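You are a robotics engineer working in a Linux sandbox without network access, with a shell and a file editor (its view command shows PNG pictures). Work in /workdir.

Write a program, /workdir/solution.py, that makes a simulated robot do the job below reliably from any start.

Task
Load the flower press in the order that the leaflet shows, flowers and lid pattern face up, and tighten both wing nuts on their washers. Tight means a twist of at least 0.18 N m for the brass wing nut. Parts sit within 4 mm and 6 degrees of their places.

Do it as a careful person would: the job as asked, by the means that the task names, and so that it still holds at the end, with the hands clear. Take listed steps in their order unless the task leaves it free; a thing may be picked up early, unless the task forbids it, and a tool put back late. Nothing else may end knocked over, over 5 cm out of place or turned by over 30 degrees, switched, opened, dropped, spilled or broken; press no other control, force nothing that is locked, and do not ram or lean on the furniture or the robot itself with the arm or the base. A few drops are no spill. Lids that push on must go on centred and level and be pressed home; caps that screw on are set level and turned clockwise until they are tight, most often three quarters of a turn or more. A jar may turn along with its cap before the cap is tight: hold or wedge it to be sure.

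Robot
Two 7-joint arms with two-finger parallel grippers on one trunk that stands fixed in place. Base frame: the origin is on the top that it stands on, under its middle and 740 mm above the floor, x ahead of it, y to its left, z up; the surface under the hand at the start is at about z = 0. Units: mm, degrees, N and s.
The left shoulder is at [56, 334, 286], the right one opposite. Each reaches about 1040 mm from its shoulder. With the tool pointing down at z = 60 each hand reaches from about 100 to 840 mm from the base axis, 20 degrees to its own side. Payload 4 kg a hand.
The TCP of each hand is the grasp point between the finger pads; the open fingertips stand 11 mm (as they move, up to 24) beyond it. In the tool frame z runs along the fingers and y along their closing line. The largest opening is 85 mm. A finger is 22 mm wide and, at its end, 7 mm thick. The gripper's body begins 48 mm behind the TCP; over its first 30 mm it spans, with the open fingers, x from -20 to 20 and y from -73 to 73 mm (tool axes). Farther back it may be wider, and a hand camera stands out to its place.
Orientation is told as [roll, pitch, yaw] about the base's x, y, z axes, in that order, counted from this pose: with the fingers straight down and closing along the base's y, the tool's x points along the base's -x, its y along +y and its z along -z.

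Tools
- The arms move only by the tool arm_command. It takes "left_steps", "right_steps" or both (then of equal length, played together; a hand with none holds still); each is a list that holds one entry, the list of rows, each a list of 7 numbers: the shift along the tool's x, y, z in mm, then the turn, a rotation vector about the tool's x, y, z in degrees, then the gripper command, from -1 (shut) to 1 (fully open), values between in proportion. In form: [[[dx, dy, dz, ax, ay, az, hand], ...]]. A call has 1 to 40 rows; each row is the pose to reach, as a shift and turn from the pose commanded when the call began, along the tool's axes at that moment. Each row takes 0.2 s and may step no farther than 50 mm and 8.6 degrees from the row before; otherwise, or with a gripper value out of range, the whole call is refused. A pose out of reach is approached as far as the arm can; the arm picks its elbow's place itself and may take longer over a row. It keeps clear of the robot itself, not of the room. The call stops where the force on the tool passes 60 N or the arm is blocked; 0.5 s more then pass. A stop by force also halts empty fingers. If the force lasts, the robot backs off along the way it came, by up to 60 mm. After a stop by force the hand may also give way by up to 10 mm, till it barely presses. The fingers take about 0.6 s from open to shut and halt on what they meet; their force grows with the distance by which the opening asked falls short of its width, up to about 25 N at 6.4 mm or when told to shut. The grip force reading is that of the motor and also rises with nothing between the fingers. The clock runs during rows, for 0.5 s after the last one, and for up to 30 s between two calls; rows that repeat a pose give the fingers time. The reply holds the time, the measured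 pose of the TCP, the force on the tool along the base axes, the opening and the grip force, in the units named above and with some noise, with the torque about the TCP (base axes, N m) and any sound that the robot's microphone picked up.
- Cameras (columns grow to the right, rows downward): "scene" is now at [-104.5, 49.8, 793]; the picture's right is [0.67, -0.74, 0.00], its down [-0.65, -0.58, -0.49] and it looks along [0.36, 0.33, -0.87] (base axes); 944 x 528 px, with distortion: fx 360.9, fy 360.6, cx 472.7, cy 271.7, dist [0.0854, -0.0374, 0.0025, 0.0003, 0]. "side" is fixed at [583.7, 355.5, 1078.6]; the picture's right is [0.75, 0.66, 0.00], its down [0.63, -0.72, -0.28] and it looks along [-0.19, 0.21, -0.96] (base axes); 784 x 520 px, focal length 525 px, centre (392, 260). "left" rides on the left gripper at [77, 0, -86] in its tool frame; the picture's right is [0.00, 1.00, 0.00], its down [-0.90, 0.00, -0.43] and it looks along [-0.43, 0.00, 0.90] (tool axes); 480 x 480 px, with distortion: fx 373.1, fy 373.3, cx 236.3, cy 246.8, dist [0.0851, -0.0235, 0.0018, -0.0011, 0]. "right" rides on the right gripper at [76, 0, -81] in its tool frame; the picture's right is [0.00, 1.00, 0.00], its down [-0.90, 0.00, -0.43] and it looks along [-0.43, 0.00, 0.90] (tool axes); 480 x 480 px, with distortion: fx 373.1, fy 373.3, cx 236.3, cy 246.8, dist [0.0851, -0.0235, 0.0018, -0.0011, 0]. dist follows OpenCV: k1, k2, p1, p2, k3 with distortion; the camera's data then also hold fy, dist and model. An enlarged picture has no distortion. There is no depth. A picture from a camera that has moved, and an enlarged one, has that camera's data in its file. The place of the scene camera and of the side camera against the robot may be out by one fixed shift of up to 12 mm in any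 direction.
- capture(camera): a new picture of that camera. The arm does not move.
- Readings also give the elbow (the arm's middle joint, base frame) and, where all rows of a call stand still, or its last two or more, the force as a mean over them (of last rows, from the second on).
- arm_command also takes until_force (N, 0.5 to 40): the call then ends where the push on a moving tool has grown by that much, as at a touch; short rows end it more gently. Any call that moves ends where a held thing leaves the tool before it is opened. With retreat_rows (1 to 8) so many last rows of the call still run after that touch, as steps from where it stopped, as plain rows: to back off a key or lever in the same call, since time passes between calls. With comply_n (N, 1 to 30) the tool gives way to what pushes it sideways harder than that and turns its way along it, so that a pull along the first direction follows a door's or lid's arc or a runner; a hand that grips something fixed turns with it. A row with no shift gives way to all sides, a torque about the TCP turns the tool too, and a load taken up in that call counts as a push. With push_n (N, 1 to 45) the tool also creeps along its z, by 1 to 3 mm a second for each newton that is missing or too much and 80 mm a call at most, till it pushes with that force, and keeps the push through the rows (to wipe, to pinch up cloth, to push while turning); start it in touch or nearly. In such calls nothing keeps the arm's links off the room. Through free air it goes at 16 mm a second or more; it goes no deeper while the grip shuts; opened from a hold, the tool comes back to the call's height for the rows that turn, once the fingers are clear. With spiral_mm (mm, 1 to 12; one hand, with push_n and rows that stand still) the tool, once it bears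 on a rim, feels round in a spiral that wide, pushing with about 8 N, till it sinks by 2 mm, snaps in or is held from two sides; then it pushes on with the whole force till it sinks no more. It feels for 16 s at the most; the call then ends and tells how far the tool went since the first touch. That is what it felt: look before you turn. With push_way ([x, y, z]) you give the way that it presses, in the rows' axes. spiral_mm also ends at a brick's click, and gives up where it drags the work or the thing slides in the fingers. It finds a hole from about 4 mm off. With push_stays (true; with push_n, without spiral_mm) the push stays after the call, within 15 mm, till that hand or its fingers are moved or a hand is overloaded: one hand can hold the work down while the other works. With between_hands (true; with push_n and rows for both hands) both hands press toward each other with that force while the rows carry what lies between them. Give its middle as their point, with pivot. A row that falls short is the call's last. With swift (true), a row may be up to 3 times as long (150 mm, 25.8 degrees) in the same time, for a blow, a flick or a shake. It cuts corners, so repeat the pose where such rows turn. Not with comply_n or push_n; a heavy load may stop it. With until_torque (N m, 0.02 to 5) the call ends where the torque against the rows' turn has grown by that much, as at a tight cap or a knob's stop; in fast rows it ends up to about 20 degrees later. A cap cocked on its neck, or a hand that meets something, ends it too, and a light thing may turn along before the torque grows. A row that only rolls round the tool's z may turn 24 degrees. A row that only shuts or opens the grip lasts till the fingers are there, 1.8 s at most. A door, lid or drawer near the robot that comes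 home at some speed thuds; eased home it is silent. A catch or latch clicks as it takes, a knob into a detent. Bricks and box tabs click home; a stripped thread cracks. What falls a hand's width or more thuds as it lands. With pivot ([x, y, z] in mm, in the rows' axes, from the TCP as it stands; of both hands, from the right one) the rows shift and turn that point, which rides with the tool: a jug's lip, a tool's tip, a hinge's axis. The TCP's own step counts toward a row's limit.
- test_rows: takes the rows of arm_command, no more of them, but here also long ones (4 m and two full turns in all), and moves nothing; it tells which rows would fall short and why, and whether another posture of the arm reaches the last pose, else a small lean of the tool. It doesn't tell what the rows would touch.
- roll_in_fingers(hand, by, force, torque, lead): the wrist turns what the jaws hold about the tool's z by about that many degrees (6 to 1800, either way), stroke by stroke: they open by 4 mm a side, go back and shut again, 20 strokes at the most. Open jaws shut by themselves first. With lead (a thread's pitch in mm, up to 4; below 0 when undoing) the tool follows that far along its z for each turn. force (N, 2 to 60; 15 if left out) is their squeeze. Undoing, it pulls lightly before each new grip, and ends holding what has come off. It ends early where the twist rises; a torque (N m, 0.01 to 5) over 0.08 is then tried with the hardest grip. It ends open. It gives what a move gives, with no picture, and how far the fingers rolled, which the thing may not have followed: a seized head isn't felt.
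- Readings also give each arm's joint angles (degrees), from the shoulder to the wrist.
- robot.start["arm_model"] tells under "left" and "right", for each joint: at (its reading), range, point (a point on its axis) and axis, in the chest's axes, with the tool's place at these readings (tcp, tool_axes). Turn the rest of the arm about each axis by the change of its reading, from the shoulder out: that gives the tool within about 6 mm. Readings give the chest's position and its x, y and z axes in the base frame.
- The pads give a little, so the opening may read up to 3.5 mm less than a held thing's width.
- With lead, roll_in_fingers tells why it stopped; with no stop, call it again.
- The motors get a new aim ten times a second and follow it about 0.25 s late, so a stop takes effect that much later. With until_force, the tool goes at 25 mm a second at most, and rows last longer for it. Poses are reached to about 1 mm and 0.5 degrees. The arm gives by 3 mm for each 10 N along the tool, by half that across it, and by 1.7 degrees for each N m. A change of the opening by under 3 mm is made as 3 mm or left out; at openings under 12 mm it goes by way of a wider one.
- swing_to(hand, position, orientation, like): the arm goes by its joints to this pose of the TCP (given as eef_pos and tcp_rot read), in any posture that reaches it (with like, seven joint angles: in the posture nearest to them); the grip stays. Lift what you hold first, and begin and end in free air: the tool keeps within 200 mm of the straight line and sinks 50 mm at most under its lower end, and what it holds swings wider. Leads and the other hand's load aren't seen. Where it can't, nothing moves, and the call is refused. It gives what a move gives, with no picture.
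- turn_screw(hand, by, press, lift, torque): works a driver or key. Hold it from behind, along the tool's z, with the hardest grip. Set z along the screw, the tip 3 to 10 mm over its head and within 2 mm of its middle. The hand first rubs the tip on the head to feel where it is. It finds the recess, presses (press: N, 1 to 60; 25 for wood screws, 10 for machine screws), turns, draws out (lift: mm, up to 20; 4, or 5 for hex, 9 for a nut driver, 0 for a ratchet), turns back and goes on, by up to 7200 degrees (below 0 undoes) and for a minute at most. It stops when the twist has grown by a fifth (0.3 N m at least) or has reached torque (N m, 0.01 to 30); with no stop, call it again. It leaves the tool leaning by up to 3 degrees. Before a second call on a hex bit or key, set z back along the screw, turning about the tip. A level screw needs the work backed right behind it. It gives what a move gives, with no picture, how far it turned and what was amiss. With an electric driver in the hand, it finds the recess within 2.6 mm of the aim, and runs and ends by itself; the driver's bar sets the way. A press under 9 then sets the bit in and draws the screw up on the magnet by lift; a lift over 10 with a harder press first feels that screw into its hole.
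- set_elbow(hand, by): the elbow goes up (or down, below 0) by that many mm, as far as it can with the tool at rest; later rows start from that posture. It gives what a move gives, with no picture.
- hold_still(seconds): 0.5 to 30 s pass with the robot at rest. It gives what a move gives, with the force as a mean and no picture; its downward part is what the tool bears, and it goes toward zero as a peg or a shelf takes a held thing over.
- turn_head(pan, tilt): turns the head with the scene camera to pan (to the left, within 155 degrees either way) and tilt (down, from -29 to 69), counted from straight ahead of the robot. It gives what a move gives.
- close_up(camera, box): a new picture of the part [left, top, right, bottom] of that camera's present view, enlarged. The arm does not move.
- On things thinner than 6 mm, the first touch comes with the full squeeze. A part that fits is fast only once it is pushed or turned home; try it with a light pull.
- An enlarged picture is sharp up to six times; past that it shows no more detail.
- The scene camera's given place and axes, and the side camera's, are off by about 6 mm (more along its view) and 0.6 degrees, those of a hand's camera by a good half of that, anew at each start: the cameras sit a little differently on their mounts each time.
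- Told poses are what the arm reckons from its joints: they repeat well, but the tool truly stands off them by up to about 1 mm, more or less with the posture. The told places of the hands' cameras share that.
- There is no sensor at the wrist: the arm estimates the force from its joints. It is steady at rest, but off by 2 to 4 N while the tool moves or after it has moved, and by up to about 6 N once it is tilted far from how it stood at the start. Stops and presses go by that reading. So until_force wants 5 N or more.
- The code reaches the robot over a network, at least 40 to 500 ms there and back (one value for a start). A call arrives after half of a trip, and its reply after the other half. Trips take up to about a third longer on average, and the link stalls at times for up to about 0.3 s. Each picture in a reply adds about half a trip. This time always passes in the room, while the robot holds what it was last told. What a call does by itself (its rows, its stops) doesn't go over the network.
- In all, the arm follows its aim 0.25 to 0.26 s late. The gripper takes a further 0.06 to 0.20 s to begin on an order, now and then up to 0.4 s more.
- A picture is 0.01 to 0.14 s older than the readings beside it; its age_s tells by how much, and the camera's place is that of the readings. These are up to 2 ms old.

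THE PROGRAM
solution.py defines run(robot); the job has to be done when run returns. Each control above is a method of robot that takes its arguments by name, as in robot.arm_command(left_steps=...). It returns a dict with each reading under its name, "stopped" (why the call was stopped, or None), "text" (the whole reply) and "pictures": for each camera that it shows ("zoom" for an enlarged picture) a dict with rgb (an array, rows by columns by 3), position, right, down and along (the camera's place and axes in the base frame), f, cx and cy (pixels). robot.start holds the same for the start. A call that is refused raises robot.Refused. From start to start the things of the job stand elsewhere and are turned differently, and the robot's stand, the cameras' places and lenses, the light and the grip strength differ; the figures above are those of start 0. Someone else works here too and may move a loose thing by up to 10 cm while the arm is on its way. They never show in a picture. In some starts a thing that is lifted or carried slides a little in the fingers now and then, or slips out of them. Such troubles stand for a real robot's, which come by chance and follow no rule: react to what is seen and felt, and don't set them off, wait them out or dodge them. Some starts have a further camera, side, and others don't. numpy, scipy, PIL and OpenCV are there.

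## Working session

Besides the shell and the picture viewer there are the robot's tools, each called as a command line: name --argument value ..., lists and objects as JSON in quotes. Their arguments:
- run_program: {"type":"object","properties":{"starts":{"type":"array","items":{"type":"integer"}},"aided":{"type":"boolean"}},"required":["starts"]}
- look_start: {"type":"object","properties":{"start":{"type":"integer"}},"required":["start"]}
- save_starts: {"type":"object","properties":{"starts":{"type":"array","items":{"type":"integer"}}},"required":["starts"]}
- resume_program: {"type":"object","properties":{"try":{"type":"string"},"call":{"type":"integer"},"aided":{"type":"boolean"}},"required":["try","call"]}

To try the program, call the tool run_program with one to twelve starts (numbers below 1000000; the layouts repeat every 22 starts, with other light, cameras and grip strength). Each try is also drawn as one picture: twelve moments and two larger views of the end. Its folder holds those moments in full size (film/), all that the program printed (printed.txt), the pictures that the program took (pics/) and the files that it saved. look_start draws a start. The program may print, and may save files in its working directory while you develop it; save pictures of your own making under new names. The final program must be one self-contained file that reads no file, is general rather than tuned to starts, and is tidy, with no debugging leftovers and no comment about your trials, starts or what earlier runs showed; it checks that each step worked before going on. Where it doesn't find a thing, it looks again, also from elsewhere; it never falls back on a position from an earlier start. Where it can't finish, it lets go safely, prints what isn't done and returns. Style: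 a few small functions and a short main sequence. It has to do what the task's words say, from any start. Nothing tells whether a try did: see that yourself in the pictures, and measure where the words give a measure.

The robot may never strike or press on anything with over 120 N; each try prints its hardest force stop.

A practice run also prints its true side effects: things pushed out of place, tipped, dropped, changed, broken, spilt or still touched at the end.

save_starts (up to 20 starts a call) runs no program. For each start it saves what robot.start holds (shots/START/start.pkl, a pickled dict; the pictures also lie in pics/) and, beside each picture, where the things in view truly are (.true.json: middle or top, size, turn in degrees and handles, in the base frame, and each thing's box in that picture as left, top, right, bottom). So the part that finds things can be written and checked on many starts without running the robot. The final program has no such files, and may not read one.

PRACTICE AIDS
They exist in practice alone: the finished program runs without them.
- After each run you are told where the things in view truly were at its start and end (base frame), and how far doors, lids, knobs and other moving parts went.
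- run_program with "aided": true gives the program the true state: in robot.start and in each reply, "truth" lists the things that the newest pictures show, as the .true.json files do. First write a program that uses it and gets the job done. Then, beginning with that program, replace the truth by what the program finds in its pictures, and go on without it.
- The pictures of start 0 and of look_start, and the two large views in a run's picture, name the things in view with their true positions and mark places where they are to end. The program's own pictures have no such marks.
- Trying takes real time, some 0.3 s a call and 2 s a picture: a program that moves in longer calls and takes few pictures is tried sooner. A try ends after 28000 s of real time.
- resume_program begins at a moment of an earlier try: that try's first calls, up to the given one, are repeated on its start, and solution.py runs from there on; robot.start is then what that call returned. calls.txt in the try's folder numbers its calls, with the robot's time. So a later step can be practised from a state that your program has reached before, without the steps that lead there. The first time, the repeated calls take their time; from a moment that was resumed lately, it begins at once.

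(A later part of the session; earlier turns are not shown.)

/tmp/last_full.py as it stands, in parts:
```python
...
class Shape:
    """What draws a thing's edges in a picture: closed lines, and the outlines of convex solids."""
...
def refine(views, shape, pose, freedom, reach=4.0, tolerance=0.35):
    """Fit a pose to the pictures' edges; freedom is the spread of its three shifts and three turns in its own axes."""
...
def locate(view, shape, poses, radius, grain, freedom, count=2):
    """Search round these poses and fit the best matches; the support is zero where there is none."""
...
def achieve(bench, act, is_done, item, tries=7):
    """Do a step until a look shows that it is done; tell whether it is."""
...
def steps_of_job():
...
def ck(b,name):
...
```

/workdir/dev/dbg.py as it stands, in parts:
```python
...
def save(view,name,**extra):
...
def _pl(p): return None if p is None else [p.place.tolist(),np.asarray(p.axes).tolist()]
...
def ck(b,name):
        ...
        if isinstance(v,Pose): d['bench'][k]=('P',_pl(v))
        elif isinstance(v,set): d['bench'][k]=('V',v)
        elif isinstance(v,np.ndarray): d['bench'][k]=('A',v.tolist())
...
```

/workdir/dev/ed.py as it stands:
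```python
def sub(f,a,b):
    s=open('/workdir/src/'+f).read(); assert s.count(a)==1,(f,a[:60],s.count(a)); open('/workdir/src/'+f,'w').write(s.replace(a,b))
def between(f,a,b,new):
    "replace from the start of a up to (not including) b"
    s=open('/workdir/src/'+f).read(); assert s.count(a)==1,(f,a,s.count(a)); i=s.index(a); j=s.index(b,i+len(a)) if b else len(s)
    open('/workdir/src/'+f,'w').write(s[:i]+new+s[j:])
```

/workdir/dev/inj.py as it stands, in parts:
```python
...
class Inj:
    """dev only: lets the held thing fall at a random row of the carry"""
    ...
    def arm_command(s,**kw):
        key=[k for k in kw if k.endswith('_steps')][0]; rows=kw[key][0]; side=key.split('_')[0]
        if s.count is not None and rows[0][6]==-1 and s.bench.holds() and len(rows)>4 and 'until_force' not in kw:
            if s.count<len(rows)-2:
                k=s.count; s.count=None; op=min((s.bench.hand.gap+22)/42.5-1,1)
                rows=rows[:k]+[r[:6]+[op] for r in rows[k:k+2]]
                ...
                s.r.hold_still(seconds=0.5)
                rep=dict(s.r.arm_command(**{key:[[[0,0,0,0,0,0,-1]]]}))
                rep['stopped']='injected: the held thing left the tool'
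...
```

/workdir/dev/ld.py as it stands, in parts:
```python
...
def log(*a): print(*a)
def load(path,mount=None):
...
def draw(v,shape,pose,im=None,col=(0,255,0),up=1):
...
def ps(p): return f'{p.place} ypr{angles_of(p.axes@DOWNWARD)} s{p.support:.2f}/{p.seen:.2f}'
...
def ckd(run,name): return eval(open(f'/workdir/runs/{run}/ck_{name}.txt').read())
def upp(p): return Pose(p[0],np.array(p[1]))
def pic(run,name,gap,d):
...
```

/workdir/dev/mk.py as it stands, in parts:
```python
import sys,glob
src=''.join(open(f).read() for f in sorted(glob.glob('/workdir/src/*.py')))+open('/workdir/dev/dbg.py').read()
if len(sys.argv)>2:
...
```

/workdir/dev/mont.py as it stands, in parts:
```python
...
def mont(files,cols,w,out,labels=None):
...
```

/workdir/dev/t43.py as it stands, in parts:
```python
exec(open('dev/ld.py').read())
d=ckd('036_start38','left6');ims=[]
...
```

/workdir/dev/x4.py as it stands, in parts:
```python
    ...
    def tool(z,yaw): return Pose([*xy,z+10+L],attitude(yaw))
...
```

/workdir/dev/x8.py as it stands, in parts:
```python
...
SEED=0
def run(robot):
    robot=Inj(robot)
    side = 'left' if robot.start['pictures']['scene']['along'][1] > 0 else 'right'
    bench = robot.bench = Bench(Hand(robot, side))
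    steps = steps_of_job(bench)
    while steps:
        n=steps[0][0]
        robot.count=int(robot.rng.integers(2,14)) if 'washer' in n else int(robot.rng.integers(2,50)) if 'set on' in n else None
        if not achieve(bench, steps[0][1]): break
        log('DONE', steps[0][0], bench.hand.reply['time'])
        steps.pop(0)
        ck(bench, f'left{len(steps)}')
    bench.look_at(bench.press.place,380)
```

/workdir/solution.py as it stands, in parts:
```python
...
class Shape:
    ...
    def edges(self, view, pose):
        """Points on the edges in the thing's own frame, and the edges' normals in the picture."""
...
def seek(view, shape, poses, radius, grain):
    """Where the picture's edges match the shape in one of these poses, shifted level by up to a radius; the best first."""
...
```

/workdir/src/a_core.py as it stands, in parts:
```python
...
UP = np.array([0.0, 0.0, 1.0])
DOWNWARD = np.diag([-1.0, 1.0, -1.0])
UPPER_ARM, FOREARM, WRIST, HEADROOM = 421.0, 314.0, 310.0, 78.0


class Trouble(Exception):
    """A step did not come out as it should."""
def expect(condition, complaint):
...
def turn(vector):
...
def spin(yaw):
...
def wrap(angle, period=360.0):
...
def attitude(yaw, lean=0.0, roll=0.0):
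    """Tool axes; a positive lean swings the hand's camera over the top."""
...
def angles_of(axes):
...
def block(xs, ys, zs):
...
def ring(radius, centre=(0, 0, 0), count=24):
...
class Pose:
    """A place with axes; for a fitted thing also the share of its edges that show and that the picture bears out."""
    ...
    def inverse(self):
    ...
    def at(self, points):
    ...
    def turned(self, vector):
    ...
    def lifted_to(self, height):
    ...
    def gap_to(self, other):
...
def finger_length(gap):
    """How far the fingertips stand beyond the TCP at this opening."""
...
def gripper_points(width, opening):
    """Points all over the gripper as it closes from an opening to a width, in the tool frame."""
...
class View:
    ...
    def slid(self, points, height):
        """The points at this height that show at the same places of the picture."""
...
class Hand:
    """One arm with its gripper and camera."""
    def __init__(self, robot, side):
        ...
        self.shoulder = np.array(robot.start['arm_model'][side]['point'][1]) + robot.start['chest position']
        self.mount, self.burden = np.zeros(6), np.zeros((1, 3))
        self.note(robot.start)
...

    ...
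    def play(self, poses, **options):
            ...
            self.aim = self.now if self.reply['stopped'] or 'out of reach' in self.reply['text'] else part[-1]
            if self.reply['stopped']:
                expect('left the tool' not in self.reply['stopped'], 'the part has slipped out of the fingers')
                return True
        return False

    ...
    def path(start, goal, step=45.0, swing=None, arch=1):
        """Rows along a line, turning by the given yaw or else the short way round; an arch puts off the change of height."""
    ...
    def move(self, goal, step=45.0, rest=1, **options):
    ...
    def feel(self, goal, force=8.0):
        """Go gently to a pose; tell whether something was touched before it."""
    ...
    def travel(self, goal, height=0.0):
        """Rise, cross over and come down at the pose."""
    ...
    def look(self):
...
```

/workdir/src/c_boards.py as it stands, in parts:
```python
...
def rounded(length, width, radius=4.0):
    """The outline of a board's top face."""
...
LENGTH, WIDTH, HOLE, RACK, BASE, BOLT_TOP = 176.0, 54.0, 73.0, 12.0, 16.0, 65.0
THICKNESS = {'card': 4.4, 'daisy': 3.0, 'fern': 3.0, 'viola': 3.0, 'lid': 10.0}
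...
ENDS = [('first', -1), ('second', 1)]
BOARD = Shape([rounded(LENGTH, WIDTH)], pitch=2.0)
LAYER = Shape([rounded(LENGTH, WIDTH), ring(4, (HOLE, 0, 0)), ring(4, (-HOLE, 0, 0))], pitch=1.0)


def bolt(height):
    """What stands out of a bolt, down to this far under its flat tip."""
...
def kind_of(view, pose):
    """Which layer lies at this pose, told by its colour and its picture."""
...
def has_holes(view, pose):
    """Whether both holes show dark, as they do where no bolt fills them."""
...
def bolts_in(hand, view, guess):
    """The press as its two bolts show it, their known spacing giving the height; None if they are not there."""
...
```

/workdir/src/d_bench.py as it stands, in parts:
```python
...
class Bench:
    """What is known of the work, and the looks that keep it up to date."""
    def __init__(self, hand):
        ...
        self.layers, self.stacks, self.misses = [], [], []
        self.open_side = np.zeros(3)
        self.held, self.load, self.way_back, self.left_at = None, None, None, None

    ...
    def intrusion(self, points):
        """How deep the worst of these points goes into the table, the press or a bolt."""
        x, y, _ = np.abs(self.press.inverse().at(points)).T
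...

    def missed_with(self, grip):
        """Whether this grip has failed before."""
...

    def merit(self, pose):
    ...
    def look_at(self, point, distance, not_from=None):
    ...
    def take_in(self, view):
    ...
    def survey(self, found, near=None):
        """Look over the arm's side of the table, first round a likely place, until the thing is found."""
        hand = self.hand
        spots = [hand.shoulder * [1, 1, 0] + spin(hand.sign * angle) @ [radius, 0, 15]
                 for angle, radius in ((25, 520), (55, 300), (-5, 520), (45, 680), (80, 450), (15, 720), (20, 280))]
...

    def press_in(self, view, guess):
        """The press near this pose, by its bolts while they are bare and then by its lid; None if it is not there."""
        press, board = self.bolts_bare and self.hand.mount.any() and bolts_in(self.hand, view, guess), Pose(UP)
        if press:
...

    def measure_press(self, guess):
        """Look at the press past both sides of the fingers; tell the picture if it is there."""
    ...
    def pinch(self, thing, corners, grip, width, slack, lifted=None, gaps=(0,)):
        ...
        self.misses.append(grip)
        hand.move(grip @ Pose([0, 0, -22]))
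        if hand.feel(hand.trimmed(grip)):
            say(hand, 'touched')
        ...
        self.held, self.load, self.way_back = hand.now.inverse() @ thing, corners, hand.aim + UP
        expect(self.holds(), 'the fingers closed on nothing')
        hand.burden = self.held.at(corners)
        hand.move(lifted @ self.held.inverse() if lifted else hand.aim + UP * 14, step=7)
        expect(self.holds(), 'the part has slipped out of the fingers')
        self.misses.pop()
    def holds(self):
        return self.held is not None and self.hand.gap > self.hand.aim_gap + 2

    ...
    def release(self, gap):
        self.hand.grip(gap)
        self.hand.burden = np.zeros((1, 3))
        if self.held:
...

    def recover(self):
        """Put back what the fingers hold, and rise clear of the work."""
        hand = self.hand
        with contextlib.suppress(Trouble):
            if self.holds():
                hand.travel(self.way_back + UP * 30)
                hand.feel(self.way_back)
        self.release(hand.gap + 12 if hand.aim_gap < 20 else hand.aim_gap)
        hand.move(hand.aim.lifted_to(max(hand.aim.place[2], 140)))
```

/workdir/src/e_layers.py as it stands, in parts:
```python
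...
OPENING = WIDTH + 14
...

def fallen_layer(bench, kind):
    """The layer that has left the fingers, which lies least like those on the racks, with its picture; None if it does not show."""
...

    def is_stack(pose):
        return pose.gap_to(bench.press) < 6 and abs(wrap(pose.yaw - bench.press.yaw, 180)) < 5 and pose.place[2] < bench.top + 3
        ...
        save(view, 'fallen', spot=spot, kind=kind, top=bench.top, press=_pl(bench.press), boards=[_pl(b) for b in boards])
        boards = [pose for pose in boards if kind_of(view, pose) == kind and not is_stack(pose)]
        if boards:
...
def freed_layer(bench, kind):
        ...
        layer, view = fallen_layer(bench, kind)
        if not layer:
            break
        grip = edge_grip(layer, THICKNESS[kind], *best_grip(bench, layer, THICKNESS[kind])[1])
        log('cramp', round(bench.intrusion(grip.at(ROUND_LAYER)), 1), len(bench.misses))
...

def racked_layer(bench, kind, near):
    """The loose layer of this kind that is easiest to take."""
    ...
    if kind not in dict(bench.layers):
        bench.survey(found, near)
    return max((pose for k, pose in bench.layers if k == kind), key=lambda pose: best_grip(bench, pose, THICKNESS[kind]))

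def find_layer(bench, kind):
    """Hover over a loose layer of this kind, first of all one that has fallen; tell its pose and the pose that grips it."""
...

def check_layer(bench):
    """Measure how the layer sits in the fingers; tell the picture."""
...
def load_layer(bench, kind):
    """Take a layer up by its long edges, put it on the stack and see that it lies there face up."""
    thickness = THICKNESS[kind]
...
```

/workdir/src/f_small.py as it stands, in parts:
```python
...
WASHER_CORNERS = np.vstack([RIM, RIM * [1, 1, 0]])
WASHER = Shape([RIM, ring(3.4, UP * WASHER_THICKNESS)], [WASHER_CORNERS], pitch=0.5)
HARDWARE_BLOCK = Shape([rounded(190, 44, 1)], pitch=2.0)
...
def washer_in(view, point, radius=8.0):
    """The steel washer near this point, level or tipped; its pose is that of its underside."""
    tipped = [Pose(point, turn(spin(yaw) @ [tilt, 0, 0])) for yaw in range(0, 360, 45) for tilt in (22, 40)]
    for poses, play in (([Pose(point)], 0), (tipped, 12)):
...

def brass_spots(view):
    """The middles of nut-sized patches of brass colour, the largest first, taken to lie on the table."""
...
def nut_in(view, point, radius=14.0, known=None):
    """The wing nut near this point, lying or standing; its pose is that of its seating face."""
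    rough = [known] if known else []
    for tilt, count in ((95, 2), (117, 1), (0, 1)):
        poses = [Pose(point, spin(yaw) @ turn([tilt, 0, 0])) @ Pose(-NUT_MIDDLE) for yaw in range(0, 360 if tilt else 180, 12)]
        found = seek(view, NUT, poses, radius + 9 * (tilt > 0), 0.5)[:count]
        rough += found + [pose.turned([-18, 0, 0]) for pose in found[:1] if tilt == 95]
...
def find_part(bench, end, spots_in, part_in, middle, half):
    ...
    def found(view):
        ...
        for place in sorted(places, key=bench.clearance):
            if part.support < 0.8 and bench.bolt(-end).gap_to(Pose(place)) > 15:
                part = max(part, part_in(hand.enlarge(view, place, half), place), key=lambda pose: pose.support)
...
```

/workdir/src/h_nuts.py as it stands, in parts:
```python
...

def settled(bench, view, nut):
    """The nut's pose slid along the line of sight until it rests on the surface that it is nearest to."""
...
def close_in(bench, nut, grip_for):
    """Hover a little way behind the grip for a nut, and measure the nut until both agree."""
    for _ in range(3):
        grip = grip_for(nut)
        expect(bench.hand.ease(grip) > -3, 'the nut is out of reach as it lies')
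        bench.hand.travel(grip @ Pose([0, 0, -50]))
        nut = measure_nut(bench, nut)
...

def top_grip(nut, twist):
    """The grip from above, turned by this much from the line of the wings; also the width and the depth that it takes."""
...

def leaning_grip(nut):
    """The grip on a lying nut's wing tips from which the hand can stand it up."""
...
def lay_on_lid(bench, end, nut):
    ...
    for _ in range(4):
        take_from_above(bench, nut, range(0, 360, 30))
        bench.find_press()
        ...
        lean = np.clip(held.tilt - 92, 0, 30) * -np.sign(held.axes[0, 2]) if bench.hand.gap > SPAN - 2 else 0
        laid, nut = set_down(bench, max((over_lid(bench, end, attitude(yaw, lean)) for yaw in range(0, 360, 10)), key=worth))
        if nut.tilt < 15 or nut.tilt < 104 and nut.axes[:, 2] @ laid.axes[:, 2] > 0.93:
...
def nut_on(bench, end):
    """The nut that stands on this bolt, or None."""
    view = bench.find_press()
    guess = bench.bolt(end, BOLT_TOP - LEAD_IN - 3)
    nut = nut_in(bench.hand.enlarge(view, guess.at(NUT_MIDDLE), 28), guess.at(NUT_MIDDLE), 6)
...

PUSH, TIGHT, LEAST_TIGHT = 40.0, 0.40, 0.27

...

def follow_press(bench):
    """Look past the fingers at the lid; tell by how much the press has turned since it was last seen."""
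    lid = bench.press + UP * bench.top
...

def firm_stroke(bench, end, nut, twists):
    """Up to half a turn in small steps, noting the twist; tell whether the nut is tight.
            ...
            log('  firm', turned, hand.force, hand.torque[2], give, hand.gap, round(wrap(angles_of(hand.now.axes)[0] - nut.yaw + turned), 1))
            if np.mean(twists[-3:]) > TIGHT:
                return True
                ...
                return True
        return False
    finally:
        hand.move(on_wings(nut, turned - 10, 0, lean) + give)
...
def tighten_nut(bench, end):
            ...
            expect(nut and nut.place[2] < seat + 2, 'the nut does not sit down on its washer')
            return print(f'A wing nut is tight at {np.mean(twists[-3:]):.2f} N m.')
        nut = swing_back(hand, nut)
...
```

View /workdir/view/a.png

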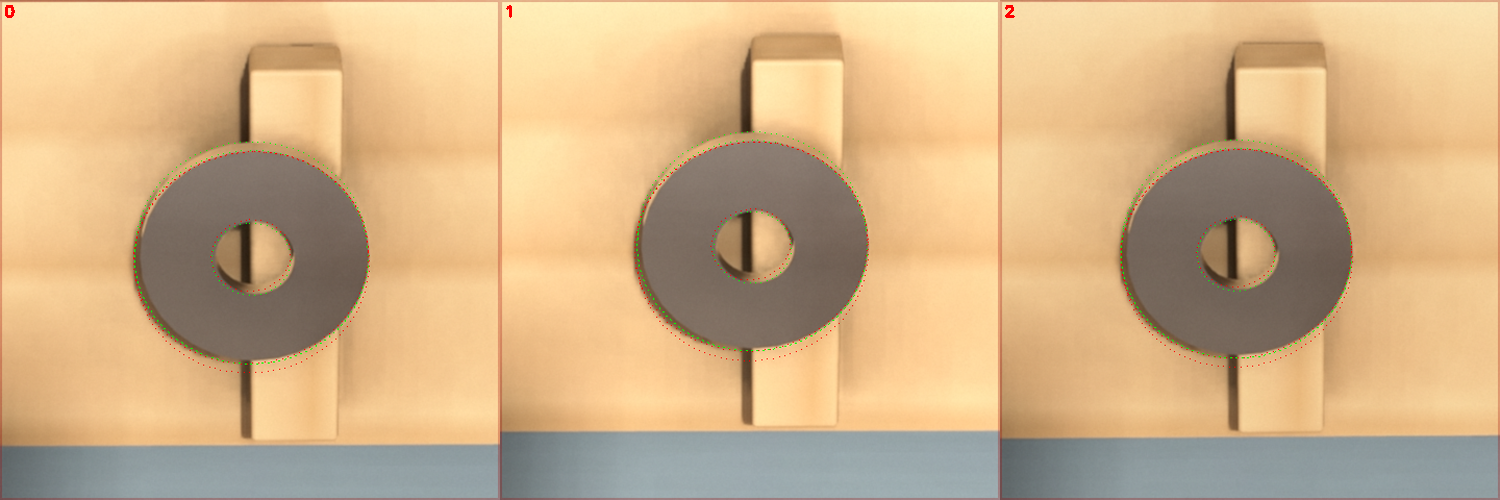

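```bash
cd /workdir && cat > dev/t44.py <<'EOF'
exec(open('dev/ld.py').read())
import re
D=[]
for run in sorted(os.path.basename(r) for r in glob.glob('runs/03[26]_*')):
    if not os.path.exists(f'runs/{run}/ck_left4.txt'): continue
    d=ckd(run,'left6');t0=d['time'];t1=ckd(run,'left4')['time']
    calls=[l.split() for l in open(f'runs/{run}/calls.txt') if l[0].isdigit()]
    caps=[float(c[1]) for c in calls if c[3]=='close_up']
    fs=sorted(glob.glob(f'runs/{run}/pics/*_zoom.json'),key=lambda f:int(os.path.basename(f).split('_')[0]))
    ws=[np.array(m.split(),float) for m in re.findall(r'^washer \[([^]]*)\]',open(f'runs/{run}/log.txt').read(),re.M)]
    for f,t in zip(fs,caps):
        if not t0<t<t1: continue
        v=pic(run,os.path.basename(f)[:-5],32,d)
        p=v.slid(v.eye+v.axes@[(240-v.centre[0])/v.focal[0],(240-v.centre[1])/v.focal[0],1],15)
        if any(norm((p-w)[:2])<6 for w in ws): D.append((run,os.path.basename(f)[:-5],p))
pickle.dump(D,open('dev/washers.pkl','wb'));print(len(D))
EOF
python dev/t44.py; cat > dev/t45.py <<'EOF'
exec(open('dev/ld.py').read())
D=pickle.load(open('dev/washers.pkl','rb'))
TOP=Shape([RIM, ring(3.4, UP * WASHER_THICKNESS)],pitch=0.5)
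for run,n,p in D:
    v=pic(run,n,32,ckd(run,'left6'))
    a=locate(v,WASHER,[Pose(p)],10,0.4,(2,2,6,0,0,0));b=refine([v],WASHER,a,(1,1,6,0,0,0),0.8,0.2)
    t=refine([v],TOP,a,(1,1,6,0,0,0),1.2,0.2)
    c=refine([v],WASHER,t,(1,1,6,0,0,0),0.3,0.2)
    e=refine([v],WASHER,a,(1,1,6,0,0,0),0.3,0.2)
    print(run[2:],n[:3],int(norm(v.eye-p)),' | '.join(f'{q.place[2]:5.1f} {q.support:.2f}' for q in (b,t,c,e)),end='   ##   ' if D.index((run,n,p))%2==0 else '\n') if False else print(run[2:3]+run[9:],n[:3],int(norm(v.eye-p)),'|'.join(f'{q.place[2]:4.1f} {q.support:.2f}' for q in (b,t,c,e)))
EOF
python dev/t45.py | awk '$3<260' | paste - - | cut -c1-130
```

```text
74
21 321 167 15.2 0.95|15.2 0.98|15.2 0.96|15.2 0.96	21 365 166 15.4 0.96|15.4 0.98|15.4 0.96|15.4 0.96
210 324 175 15.6 0.94|15.6 1.00|15.6 0.94|15.6 0.94	210 367 175 15.5 0.95|15.5 1.00|15.5 0.95|15.5 0.95
211 322 173 15.5 0.94|15.6 0.98|15.5 0.94|15.5 0.94	211 366 173 15.4 0.98|15.5 0.99|15.5 0.98|15.4 0.98
22 379 168 15.4 0.94|15.4 0.96|15.4 0.94|15.4 0.94	22 439 168 15.6 0.93|15.6 0.97|15.6 0.93|15.6 0.93
23 370 180 15.4 0.97|15.4 0.98|15.4 0.97|15.4 0.97	23 413 180 15.5 0.95|15.6 0.96|15.5 0.95|15.5 0.95
24 413 183 15.6 0.96|15.7 0.99|15.6 0.96|15.6 0.96	24 455 182 15.5 0.96|15.5 0.98|15.5 0.96|15.5 0.96
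617 320 198 15.3 0.93|15.2 0.98|15.3 0.93|15.3 0.93	617 357 198 15.4 0.93|15.4 0.99|15.4 0.93|15.4 0.93
621 341 201 15.0 0.95|15.1 0.99|15.0 0.95|15.0 0.95	621 380 201 15.2 0.93|15.2 0.99|15.2 0.93|15.2 0.93
638 366 196 18.9 0.67|15.2 0.98|15.2 0.94|15.2 0.94	638 400 196 17.8 0.66|15.0 0.96|15.0 0.94|18.4 0.64
638 423 196 18.9 0.72|15.0 0.99|15.0 0.96|18.8 0.72	638 429 191 15.4 0.97|15.3 0.97|15.4 0.97|15.4 0.97
638 480 195 15.0 0.93|15.0 0.98|14.9 0.93|15.0 0.93	65 308 203 15.9 0.96|16.0 0.97|15.9 0.96|15.9 0.96
65 346 202 15.6 0.94|15.6 0.99|15.6 0.94|15.6 0.94	68 313 199 15.7 0.95|15.8 1.00|15.7 0.95|15.7 0.95
68 350 198 15.4 0.96|15.4 1.00|15.4 0.96|15.4 0.96	
```

```bash
cd /workdir && for f in runs/03[26]_*/log.txt; do awk '/DONE load layer 8/{f=1} /DONE fit the second/{f=0} f' $f | grep "^held\|^part " | awk -v r=${f:7:9} 'BEGIN{printf "%s ", r} /^held/{gsub(/[\[\]]/," "); printf "h(%.1f,%.1f,%.1f|%s) ",$2,$3,$4,$9} /^part /{gsub(/[\[\]]/," "); printf "P(%.1f,%.1f) ",$2,$3} END{print ""}'; done | cut -c1-230
```

```text
2_start1/ h(-0.2,0.2,0.5|0.99) h(0.0,-0.1,-0.1|0.99) h(-0.0,0.2,0.2|0.92) P(-0.1,0.0) h(-0.5,0.0,0.4|0.98) h(0.0,-0.1,-0.1|0.98) h(-0.0,0.1,0.1|0.93) P(-0.5,-0.7) 
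2_start10 h(-0.4,0.4,0.3|0.99) h(-0.0,-0.1,-0.0|0.99) h(0.0,0.1,0.1|0.94) P(0.1,0.2) h(-0.6,0.6,0.7|0.98) h(0.0,-0.1,-0.1|0.99) h(-0.0,0.1,0.1|0.89) P(-0.6,-0.0) 
2_start11 h(-0.2,-0.0,0.7|0.98) h(-0.0,0.1,0.1|0.99) h(-0.0,-0.1,-0.1|0.91) P(-0.1,-0.6) h(-0.7,-0.2,0.2|0.97) h(0.0,0.2,0.3|0.98) h(-0.0,-0.1,-0.2|0.96) P(0.0,0.7) 
2_start12 
2_start2/ h(-0.2,0.6,0.5|0.99) h(0.0,0.1,0.2|0.99) h(-0.0,0.1,0.1|0.93) P(0.3,0.1) h(0.5,0.3,0.4|0.98) h(0.0,-0.0,-0.0|0.99) h(-0.0,0.1,0.1|0.89) P(0.2,-0.0) 
2_start3/ h(0.4,0.6,0.3|0.98) h(0.0,-0.1,-0.1|1.0) h(-0.0,0.0,0.0|0.92) P(-0.1,0.6) h(0.4,0.4,0.2|0.98) h(0.0,-0.1,-0.1|1.0) h(-0.0,0.1,0.1|0.91) P(-0.4,0.1) 
2_start4/ h(1.0,-0.0,0.9|0.98) h(0.0,-0.1,-0.2|0.99) h(0.0,0.2,0.2|0.89) P(0.4,0.1) h(-0.4,0.7,0.9|0.99) h(0.0,0.0,0.1|0.99) h(-0.0,-0.0,-0.1|0.91) P(0.3,-0.1) 
2_start9/ 
6_start14 
6_start17 h(0.0,0.2,0.6|0.97) h(0.0,0.1,0.1|0.99) h(-0.0,0.0,0.1|0.91) P(0.3,-0.1) h(-0.3,0.0,0.5|0.98) h(-0.0,0.1,0.3|1.0) h(-0.0,0.0,0.1|0.9) P(0.2,-0.6) 
6_start21 h(0.8,0.5,0.6|0.99) h(0.0,-0.0,-0.0|0.95) h(0.0,0.2,0.3|0.92) P(-0.5,0.5) h(0.7,0.2,0.6|0.98) h(-0.0,-0.1,-0.2|0.99) h(0.0,0.0,0.1|0.91) P(0.2,-0.2) 
6_start38 h(0.2,0.6,0.1|0.95) h(-0.1,-0.1,-0.5|0.97) h(-0.6,-0.5,-1.0|0.94) P(0.1,-0.3) h(0.1,0.0,0.2|0.92) h(-0.0,-0.0,0.1|0.89) P(-0.3,-0.1) h(0.6,-0.1,0.7|0.98) h(-0.1,-0.0,-0.1|0.96) h(0.2,0.0,0.2|0.94) P(-0.0,-0.1) 
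6_start5/ h(-0.3,0.2,0.5|0.99) h(0.0,0.1,0.1|0.99) h(-0.0,0.1,0.1|0.91) P(0.4,-0.1) h(-0.4,0.3,0.3|0.99) h(0.0,-0.1,-0.1|1.0) h(0.0,0.1,0.1|0.95) P(0.2,0.4) 
6_start8/ h(0.6,-0.2,0.3|0.98) h(0.0,0.0,0.1|0.99) h(0.0,-0.0,-0.1|0.92) P(0.2,-0.1) h(0.2,0.1,0.7|0.99) h(0.0,-0.0,0.0|0.98) h(-0.0,0.0,0.0|0.92) P(0.3,-0.2) 
```

```bash
cd /workdir && cp -r src old/src_ctx6b && cat > dev/e7a.py <<'EOF'
exec(open('dev/ed.py').read())
# core
sub('a_core.py',"""            if self.reply['stopped']:
                expect('left the tool' not in self.reply['stopped'], 'the part has slipped out of the fingers')
                return True
""","""            if 'left the tool' in (self.reply['stopped'] or ''):
                self.burden = NOTHING
                raise Trouble('the part has slipped out of the fingers')
            if self.reply['stopped']:
                return True
""")
sub('a_core.py',"self.mount, self.burden = np.zeros(6), np.zeros((1, 3))","self.mount, self.burden = np.zeros(6), NOTHING")
sub('a_core.py',"DOWNWARD = np.diag([-1.0, 1.0, -1.0])\n","DOWNWARD = np.diag([-1.0, 1.0, -1.0])\nNOTHING = np.zeros((1, 3))\n")
# boards
sub('c_boards.py',"""ring(4, (-HOLE, 0, 0))], pitch=1.0)
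""","""ring(4, (-HOLE, 0, 0))], pitch=1.0)
FLOWER = ring(1, count=36) * np.tile([10.4, 10.2, 9.6, 8.7, 9.6, 10.2], 6)[:, None]
LID = Shape([rounded(LENGTH, WIDTH), rounded(105, 34.4, 7)] + [FLOWER + [x, 0, 0] for x in (-27.5, 0, 27.5)], pitch=2.0)
""")
# bench
sub('d_bench.py',"""        self.open_side = np.zeros(3)
""","""        self.open_side, self.posts = np.zeros(3), {end: (9, BOLT_TOP + 2) for _, end in ENDS}
""")
between('d_bench.py','        """How deep the worst of these points','    def missed_with','''        """How deep the worst of these points goes into the table, the press or what stands on it."""
        x, y, _ = self.press.inverse().at(points).T
        heights = self.top * (np.abs(x) < LENGTH / 2 + 2) * (np.abs(y) < WIDTH / 2 + 2)
        for end, (radius, height) in self.posts.items():
            heights[np.hypot(x - end * HOLE, y) < radius] = height
        return (heights - points[:, 2]).max()

''')
sub('d_bench.py',"""        hand = self.hand
        spots = [""","""        expect(not self.held, 'the press is not where it was')
        hand = self.hand
        spots = [""")
between('d_bench.py','        press, board = self.bolts_bare and','    def measure_press','''        if not self.bolts_bare:
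            poses = [guess @ Pose(UP * self.top, spin(yaw)) for yaw in range(-14, 15, 2)]
            lid = locate(view, LID, poses, 30, 1.0, (2, 2, 0, 0, 0, 2))
            log('top', ps(lid))
            return lid + UP * -self.top if lid.support > 0.75 else None
        press, board = self.hand.mount.any() and bolts_in(self.hand, view, guess), Pose(UP)
        if press:
            return press
        for shift in ((0, 0, 0), (0, 12, 0), (0, -12, 0), (14, 0, 0), (-14, 0, 0)):
            if board.support < 0.88:
                fit = refine([view], BOARD, guess @ Pose(shift + UP * self.top), (8, 8, 6, 0, 0, 3), 10, 0.8)
                board = max(board, fit, key=lambda pose: pose.support)
        log('top', ps(board))
        guess = board.lifted_to(board.place[2] - BASE if self.top == BASE else 0)
        return bolts_in(self.hand, view, guess) if board.support > 0.6 else None

''')
sub('d_bench.py',"""        hand.move(grip @ Pose([0, 0, -22]))
""","""        expect(not hand.move(grip @ Pose([0, 0, -22]), until_force=15), 'the hand met something on its way to the part')
""")
sub('d_bench.py',"""        expect(self.holds(), 'the fingers closed on nothing')
        hand.burden = self.held.at(corners)
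""","""        hand.burden = self.held.at(corners)
        expect(self.holds(), 'the fingers closed on nothing')
""")
sub('d_bench.py',"return self.held is not None and self.hand.gap","return self.hand.burden.any() and self.hand.gap")
sub('d_bench.py',"self.hand.burden = np.zeros((1, 3))","self.hand.burden = NOTHING")
between('d_bench.py','    def recover(self):',None,'''    def recover(self):
        """Put back what the fingers hold, rise clear of the work, and then look for the press anew."""
        hand, laden = self.hand, self.holds()
        with contextlib.suppress(Trouble):
            if laden:
                hand.travel(self.way_back + UP * 30)
                hand.feel(self.way_back)
        self.release(hand.gap + 12 if hand.aim_gap < 20 else hand.aim_gap)
        hand.move(hand.aim.lifted_to(max(hand.aim.place[2], 140)))
        if laden:
            self.find_press()
''')
# layers
between('e_layers.py','    def is_stack(pose):','    for _ in range(3):','')
sub('e_layers.py',"if kind_of(view, pose) == kind and not is_stack(pose)]","if kind_of(view, pose) == kind and not is_seated(bench, pose, BASE)]")
sub('e_layers.py','def fallen_layer(bench, kind):','''def is_seated(bench, board, top):
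    """Whether a board lies in line with the press, and no higher than this."""
    in_line = board.gap_to(bench.press) < 6 and abs(wrap(board.yaw - bench.press.yaw, 180)) < 5
    return in_line and board.tilt < 3 and board.place[2] < bench.press.place[2] + top + 2.2


def fallen_layer(bench, kind):''')
sub('e_layers.py',"""        if not layer:
            break
""","""        if not layer or is_seated(bench, layer, bench.top + THICKNESS[kind]):
            break
""")
sub('e_layers.py',"def racked_layer(bench, kind, near):","def racked_layer(bench, kind):")
sub('e_layers.py',"bench.survey(found, near)","bench.survey(found)")
between('e_layers.py','def find_layer(bench, kind):','def check_layer','''def take_layer(bench, kind, fallen):
    """Measure the layer that has fallen, or else one from the racks, from close by and take it up level by its long edges."""
    hand, thickness, last = bench.hand, THICKNESS[kind], fallen or racked_layer(bench, kind)
    bench.layers = [(k, known) for k, known in bench.layers if k != kind or known.gap_to(last) > 25]
    _, choice = best_grip(bench, last, thickness)
    hand.travel(edge_grip(last, thickness, *choice) @ Pose([0, 0, -110]))
    view = hand.look()
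    layer = refine([view], LAYER, last, (8, 8, 6, 4 * bool(fallen), 4 * bool(fallen), 4), 9)
    layer = refine([view], LAYER, layer, (2, 2, 3, 2, 2, 1), 2, 0.5)
    log('layer', kind, ps(layer), kind_of(view, layer), choice)
    if not (layer.support > 0.7 and kind_of(view, layer) == kind and (fallen or has_holes(view, layer))):
        save(view, 'layerbad', guess=_pl(last))
        bench.take_in(view)
        raise Trouble(f'the {kind} layer is not where it was')
    level, corners = Pose(layer.place, spin(layer.yaw)), block([-90, 90], [-29, 29], [0, -thickness])
    layer = layer if layer.tilt > 2 else level
    lifted = level.lifted_to(layer.at(corners)[:, 2].max() + 14)
    bench.pinch(layer, corners, edge_grip(layer, thickness, *choice), WIDTH, thickness - 1, lifted)
    check_layer(bench)


''')
between('e_layers.py','    """Take a layer up by its long edges, put','    view = bench.find_press()\n    log(\'ON?\'','''    """Put a layer on the stack and see that it lies there face up."""
    thickness = THICKNESS[kind]
    bench.hand.grip(OPENING)
    fallen = bench.left_at is not None and freed_layer(bench, kind)
    if not (fallen and is_seated(bench, fallen, bench.top + thickness)):
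        take_layer(bench, kind, fallen)
        thread_layer(bench, thickness)
''')
# small parts
sub('f_small.py',"WASHER = Shape([RIM, ring(3.4, UP * WASHER_THICKNESS)], [WASHER_CORNERS], pitch=0.5)","WASHER_FACE = Shape([RIM, ring(3.4, UP * WASHER_THICKNESS)], pitch=0.5)\nWASHER = Shape(WASHER_FACE.lines, [WASHER_CORNERS], pitch=0.5)")
between('f_small.py','    tipped = [Pose(point','def brass_spots','''    level = locate(view, WASHER, [Pose(point)], radius, 0.4, (2, 2, 6, 0, 0, 0))
    if level.support:
        level = refine([view], WASHER_FACE, level, (1, 1, 6, 0, 0, 0), 1.2, 0.2)
        level = refine([view], WASHER, level, (1, 1, 6, 0, 0, 0), 0.3, 0.2)
    if level.support > 0.75:
        return level
    poses = [Pose(point, turn(spin(yaw) @ [tilt, 0, 0])) for yaw in range(0, 360, 45) for tilt in (22, 40)]
    tipped = locate(view, WASHER, poses, radius, 0.4, (2, 2, 6, 12, 12, 0))
    tipped = refine([view], WASHER, tipped, (1, 1, 6, 12, 12, 0), 0.8, 0.2) if tipped.support else tipped
    return tipped if tipped.support > level.support + 0.08 else level


''')
sub('f_small.py',"((95, 2), (117, 1), (0, 1)):","((95, 2), (117, 1), (0, 1), (180, 1)):")
sub('f_small.py',"for yaw in range(0, 360 if tilt else 180, 12)]\n        found = seek(view, NUT, poses, radius + 9 * (tilt > 0), 0.5)","for yaw in range(0, 360 if tilt % 180 else 180, 12)]\n        found = seek(view, NUT, poses, radius + 9 * (tilt > 0), 0.5)")
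sub('f_small.py',"if part.support < 0.8 and bench.bolt","if part.support < 0.7 and bench.bolt")
sub('f_small.py',"lying or standing; its pose","lying or standing either way up; its pose")
# nuts
sub('h_nuts.py',"grip @ Pose([0, 0, -50]))","grip @ HOVER)")
sub('h_nuts.py',"def settled(bench","HOVER = Pose([0, 0, -56])\n\n\ndef settled(bench")
between('h_nuts.py','def top_grip(nut, twist):','def leaning_grip','''def top_grip(nut, twist, lean, shift):
    """A grip from above, turned by this much from the line of the wings; also the width and the depth that it takes."""
    corners, yaw = nut.at(NUT_CORNERS), nut.yaw + 90 + twist
    across = corners @ spin(yaw)[:, 1]
    middle = (corners[across < across.min() + 1].mean(0) + corners[across > across.max() - 1].mean(0)) / 2
    height = max(corners[:, 2].min() + 0.5 + abs(lean) / 5, middle[2] - 8)
    tips = Pose([*middle[:2], height], attitude(yaw, lean)) + spin(yaw)[:, 0] * shift
    return tips @ Pose([0, 0, -finger_length(np.ptp(across))]), np.ptp(across), middle[2] - height


def best_top_grip(bench, nut, twists):
    """The plainest twist, lean and shift whose grip clears the press, has the nut in sight and has not failed before."""
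    def worth(twist, lean, shift):
        grip, width, _ = top_grip(nut, twist, lean, shift)
        cramp = np.clip(bench.intrusion(grip.at(gripper_points(width, width + 14))) - 1, 0, 8)
        hidden = bench.intrusion(np.linspace(nut.at(NUT_MIDDLE), (grip @ HOVER).at(bench.hand.camera.place), 30)) > 3
        oddness = abs(wrap(twist, 180)) / 20 + abs(lean) / 2 + abs(shift) / 2
        return bench.merit(grip) - 8 * cramp - 25 * hidden - 20 * bench.missed_with(grip) - oddness

    return max(((twist, lean, shift) for twist in twists for lean in (0, 12, -12) for shift in (0, 5, -5)), key=lambda choice: worth(*choice))


def take_from_above(bench, nut, twists):
    choice = best_top_grip(bench, nut, twists)
    log('twist', np.round(choice))
    bench.hand.grip(top_grip(nut, *choice)[1] + 10)
    nut = close_in(bench, nut, lambda nut: top_grip(nut, *choice)[0])
    grip, width, depth = top_grip(nut, *choice)
    bench.pinch(nut, NUT_CORNERS, grip, width, depth - 1)


''')
between('h_nuts.py','        take_from_above(bench, nut, range(0, 360, 30))','        laid, nut = set_down','''        take_from_above(bench, nut, [*range(0, 360, 30), *(bench.press.yaw - nut.yaw + np.arange(0, 360, 90))])
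        lean = angles_of(bench.hand.aim.axes)[1]
        held = Pose(UP, attitude(0, lean)) @ bench.held
        lean -= np.copysign(np.clip(held.tilt - 92, 0, 30), held.axes[0, 2]) * (bench.hand.gap > SPAN - 2)
        bench.find_press()
''')
sub('h_nuts.py',"PUSH, TIGHT, LEAST_TIGHT = 40.0, 0.40, 0.27","PUSH, TIGHT, LEAST_TIGHT = 40.0, 0.36, 0.25")
between('h_nuts.py','def follow_press(bench):','def firm_stroke','''def follow_press(bench, end, nut):
    """Look past the fingers at the lid, to see how far the press has turned along with the nut; tell its yaw."""
    view, lid = bench.hand.look(), Pose(UP)
    pivot = Pose(nut.place, bench.press.axes).lifted_to(bench.press.place[2] + bench.top)
    for angle in (0, -3, -6, -10, -14, -19):
        if lid.support < 0.9:
            fit = refine([view], LID, pivot.turned(UP * angle) @ Pose([-end * HOLE, 0, 0]), (1, 1, 0, 0, 0, 2), 2.5, 0.8)
            lid = max(lid, fit, key=lambda pose: pose.support)
    log('   lid', round(wrap(lid.yaw - pivot.yaw), 1), round(lid.support, 2), round(lid.seen, 2))
    if lid.support > 0.78:
        bench.press = lid + UP * -bench.top
    return bench.press.yaw


def net_twist(twists):
    """The last readings of the twist, less what they were while the nut ran freely."""
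    return np.mean(twists[-3:]) - np.clip(np.median(twists), -0.2, 0.1)


''')
sub('h_nuts.py',"""    follow_press(bench)
    shut_on_wings(hand)""","""    yaw = follow_press(bench, end, nut)
    shut_on_wings(hand)""")
between('h_nuts.py','            if np.mean(twists[-3:]) > TIGHT:','        return False\n    finally','''            if net_twist(twists) > TIGHT:
                return True
            if turned and turned % 20 == 0 and abs(wrap(follow_press(bench, end, nut) - yaw)) > 6:
                expect(net_twist(twists) > LEAST_TIGHT, 'the press turns along before the nut is tight')
                return True
''')
sub('h_nuts.py',"""        follow_press(bench)
        nut = swing_back""","""        follow_press(bench, end, nut)
        nut = swing_back""")
sub('h_nuts.py',"return print(f'A wing nut is tight at {np.mean(twists[-3:]):.2f} N m.')","bench.posts[end] = SPAN / 2 + 2, seat + 20\n            return print(f'A wing nut is tight at {net_twist(twists):.2f} N m.')")
s=open('dev/dbg.py').read().replace("isinstance(v,set)","isinstance(v,(set,dict))")
open('dev/dbg.py','w').write(s)
EOF
python dev/e7a.py && python dev/mk.py - && python -c "import ast;ast.parse(open('solution.py').read())" && cat > dev/t46.py <<'EOF'
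exec(open('dev/ld.py').read())
# lid finder on the measuring views after the first nut
for run in ('036_start5','036_start8','036_start17','036_start21','036_start38'):
    d=ckd(run,'left3'); press=upp(d['bench']['press'][1]); top=d['bench']['top'][1]
    calls=[l.split() for l in open(f'runs/{run}/calls.txt') if l[0].isdigit()]
    caps=[float(c[1]) for c in calls if c[3]=='capture']
    fs=sorted(glob.glob(f'runs/{run}/pics/*_{d["side"]}.json'),key=lambda f:int(os.path.basename(f).split('_')[0]));fs=fs[len(fs)-len(caps):]
    out=[];T=time.time()
    for f,t in zip(fs,caps):
        j=json.load(open(f))
        if t<d['time']-3 or abs(j['position'][2]-228)>12 or abs(j['along'][2]+.903)>.01: continue
        v=pic(run,os.path.basename(f)[:-5],44,d)
        if v.tool.gap_to(press)>45: continue
        lid=locate(v,LID,[press@Pose(UP*top,spin(y)) for y in range(-14,15,2)],30,1.0,(2,2,0,0,0,2))
        if lid.support<.75: lid=locate(v,LID,[press@Pose(UP*top,spin(y)) for y in range(-50,-14,2)],60,1.0,(2,2,0,0,0,2));out.append('*')
        out.append(f'{lid.support:.2f}/{wrap(lid.yaw-press.yaw):.1f}');press=lid+UP*-top
    print(run,' '.join(out),round(time.time()-T,1))
d=ckd('036_start21','left2');ims=[]
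for n in (923,930,931,934):
    v=pic('036_start21',f'{n}_zoom',44,d)
    p=v.slid(v.eye+v.axes@[(240-v.centre[0])/v.focal[0],(240-v.centre[1])/v.focal[0],1],7)
    nut=nut_in(v,p);print(n,ps(nut),round(nut.tilt));ims.append(draw(v,NUT,nut))
mont(ims,4,380,'view/a.png')
EOF
python dev/t46.py
```

```text
036_start5 0.99/-0.0 0.99/-0.0 0.99/-0.5 0.99/0.1 0.91/0.1 0.97/-0.1 1.00/-0.1 0.96/0.1 0.99/0.1 0.99/-0.0 0.97/-1.3 3.4
036_start8 0.99/0.0 0.99/0.0 0.98/0.3 0.97/0.0 0.90/0.2 0.98/-0.2 0.90/-0.1 0.98/-0.1 0.98/0.0 0.98/-2.5 3.1
036_start17 0.96/0.1 0.93/0.0 * 0.95/-40.5 0.93/-0.1 0.99/0.1 0.98/-0.0 0.98/-0.0 0.97/-0.0 0.94/-0.1 0.97/0.1 0.93/-0.2 0.95/-0.0 0.95/-6.9 4.5
036_start21 0.99/0.0 1.00/-0.7 1.00/-0.2 0.96/0.0 1.00/-0.1 0.92/0.2 1.00/-0.2 1.00/0.0 1.00/0.1 1.00/-0.0 1.00/-0.0 3.2
036_start38 0.99/0.0 0.99/-0.0 0.99/-0.1 0.99/-0.3 0.99/-0.0 0.99/-0.0 0.99/0.1 0.99/0.2 0.99/0.0 0.99/0.0 0.99/-0.0 0.99/-0.0 0.99/0.0 3.5
923 [451.33 528.45  12.67] ypr[  85.89   -0.81 -173.07] s0.46/1.00 173
930 [452.45 526.65  16.62] ypr[  91.18   -0.04 -179.79] s0.99/1.00 180
931 [529.3 235.8  -3.5] ypr[18.04  5.04  0.25] s0.47/1.00 5
934 [528.23 186.45  19.  ] ypr[164.98  -2.52 179.63] s0.56/0.99 177
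```

View /workdir/view/a.png

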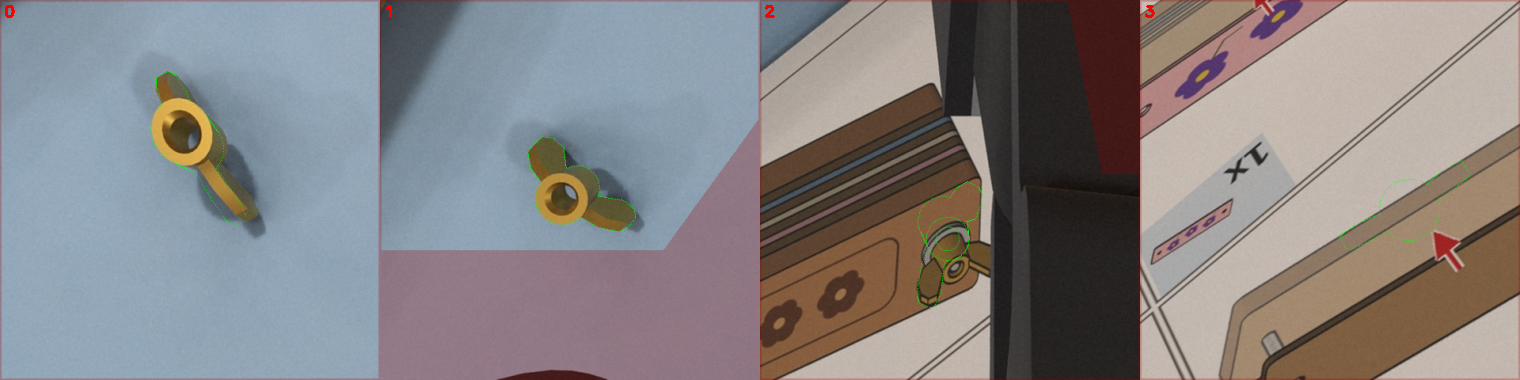

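```bash
cd /workdir && cat > dev/t47.py <<'EOF'
exec(open('dev/ld.py').read())
d=ckd('036_start21','left2');ims=[]
for n in (923,920):
    v=pic('036_start21',f'{n}_zoom',44,d)
    p=v.slid(v.eye+v.axes@[(240-v.centre[0])/v.focal[0],(240-v.centre[1])/v.focal[0],1],7)
    print(p,norm(p-v.eye))
    poses = [Pose(p, spin(yaw) @ turn([180, 0, 0])) @ Pose(-NUT_MIDDLE) for yaw in range(0,180,12)]
    for q in seek(v,NUT,poses,23,0.5)[:3]:
        a=refine([v], NUT, q, (4, 4, 4, 6, 6, 6), 2.5, 0.4);b=refine([v], NUT, a, (4, 4, 4, 6, 6, 6), 1.0, 0.25)
        print(ps(q),'|',ps(a),'|',ps(b))
    t=Pose([452.45,526.65,16.62],spin(91.2)@turn([180,0,0]))
    a=refine([v], NUT, t, (4, 4, 4, 6, 6, 6), 2.5, 0.4);print('T',ps(a))
    ims.append(draw(v,NUT,t,draw(v,NUT,a),(0,0,255)))
mont(ims,2,480,'view/a.png')
EOF
python dev/t47.py
```

```text
[444.51 519.6    7.  ] 544.3129444769131
[451.51 527.1   16.  ] ypr[ 84.   0. 180.] s0.63/0.00 | [451.97 527.54  14.84] ypr[  86.12   -0.52 -173.51] s0.62/1.00 | [451.33 528.45  12.67] ypr[  85.89   -0.81 -173.07] s0.46/1.00
[455.51 512.1   16.  ] ypr[  96.    0. -180.] s0.30/0.00 | [455.6  512.17  17.31] ypr[ 90.21  -1.1  178.77] s0.47/1.00 | [455.16 512.74  15.64] ypr[ 89.65  -2.19 179.19] s0.39/1.00
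T [452.72 526.64  17.36] ypr[  91.33    0.29 -179.94] s0.96/1.00
[455.23 527.43   7.  ] 548.4061628765359
[454.23 526.93  16.  ] ypr[  96.    0. -180.] s0.72/0.00 | [453.26 527.28  17.75] ypr[ 91.28  -0.04 179.59] s0.97/1.00 | [453.19 527.3   17.86] ypr[ 91.22  -0.01 179.49] s0.98/1.00
[448.73 538.43  16.  ] ypr[  96.    0. -180.] s0.34/0.00 | [444.67 540.53  25.38] ypr[  99.45    1.2  -177.73] s0.59/1.00 | [444.51 540.67  25.58] ypr[  99.25    1.61 -177.84] s0.49/1.00
[453.23 504.93  16.  ] ypr[  96.    0. -180.] s0.22/0.00 | [452.61 503.69  18.94] ypr[  99.48   -9.1  -179.02] s0.37/1.00 | [452.02 503.92  19.83] ypr[  99.84   -9.1  -179.89] s0.30/1.00
T [453.2  527.3   17.88] ypr[ 91.28  -0.05 179.57] s0.97/1.00
```

View /workdir/view/a.png

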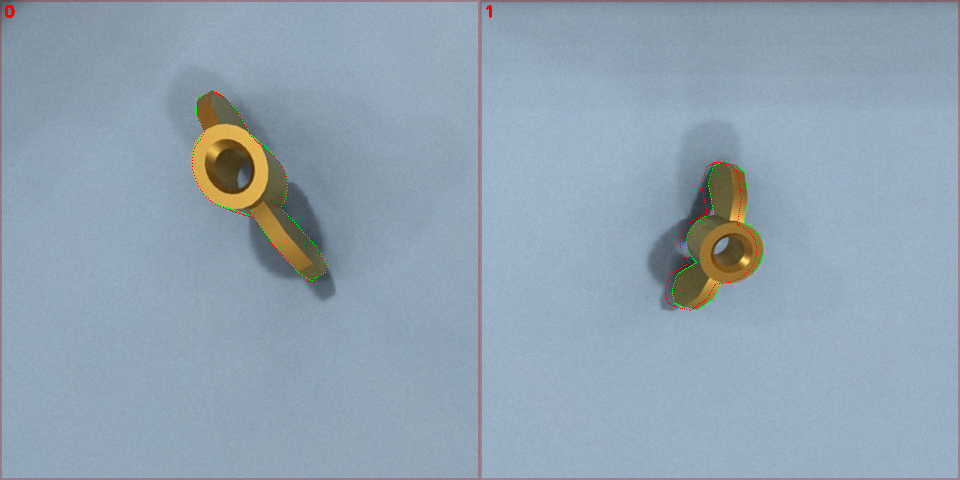

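```bash
cd /workdir && python - <<'EOF'
exec(open('dev/ed.py').read())
sub('f_small.py',"for yaw in range(0, 360 if tilt % 180 else 180, 12)]","for yaw in np.arange(30) * (12 if tilt % 180 else 6)]")
s=open('dev/inj.py').read().replace("rows[0][6]==-1 and s.bench.holds() and len(rows)>4","s.bench.holds() and len(rows)>3").replace("s.r.arm_command(**{key:[[[0,0,0,0,0,0,-1]]]})","s.r.arm_command(**{key:[[[0,0,0,0,0,0,g]]]})").replace("k=s.count; s.count=None;","k=s.count; s.count=None; g=rows[0][6];")
open('dev/inj.py','w').write(s)
open('dev/x9.py','w').write(s+'''
def run(robot):
    robot=Inj(robot)
    side = 'left' if robot.start['pictures']['scene']['along'][1] > 0 else 'right'
    bench = robot.bench = Bench(Hand(robot, side))
    steps = steps_of_job(bench)
    while steps:
        n=steps[0][0]; R=robot.rng
        robot.count=None
        if 'washer' in n: robot.count=int(R.integers(2,8))
        elif 'set on' in n: robot.count=int(R.integers(2,12)) if R.random()<0.7 else int(R.integers(12,50))
        elif 'layer' in n and R.random()<0.35: robot.count=int(R.integers(2,30))
        if not achieve(bench, steps[0][1]): break
        log('DONE', steps[0][0], bench.hand.reply['time'])
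        steps.pop(0)
        ck(bench, f'left{len(steps)}')
    robot.count=None
    bench.look_at(bench.press.place,380)
''')
EOF
python dev/mk.py x9 && python dev/t46.py | tail -4 && cp -r src old/src_ctx7a
```

```text
923 [452.83 526.49  17.72] ypr[  91.34    0.34 -179.91] s0.94/1.00 180
930 [452.45 526.65  16.62] ypr[  91.18   -0.04 -179.79] s0.99/1.00 180
931 [544.73 229.04  11.59] ypr[ 41.85  -3.89 174.44] s0.49/0.99 173
934 [528.23 186.45  19.  ] ypr[164.98  -2.52 179.63] s0.56/0.99 177
```

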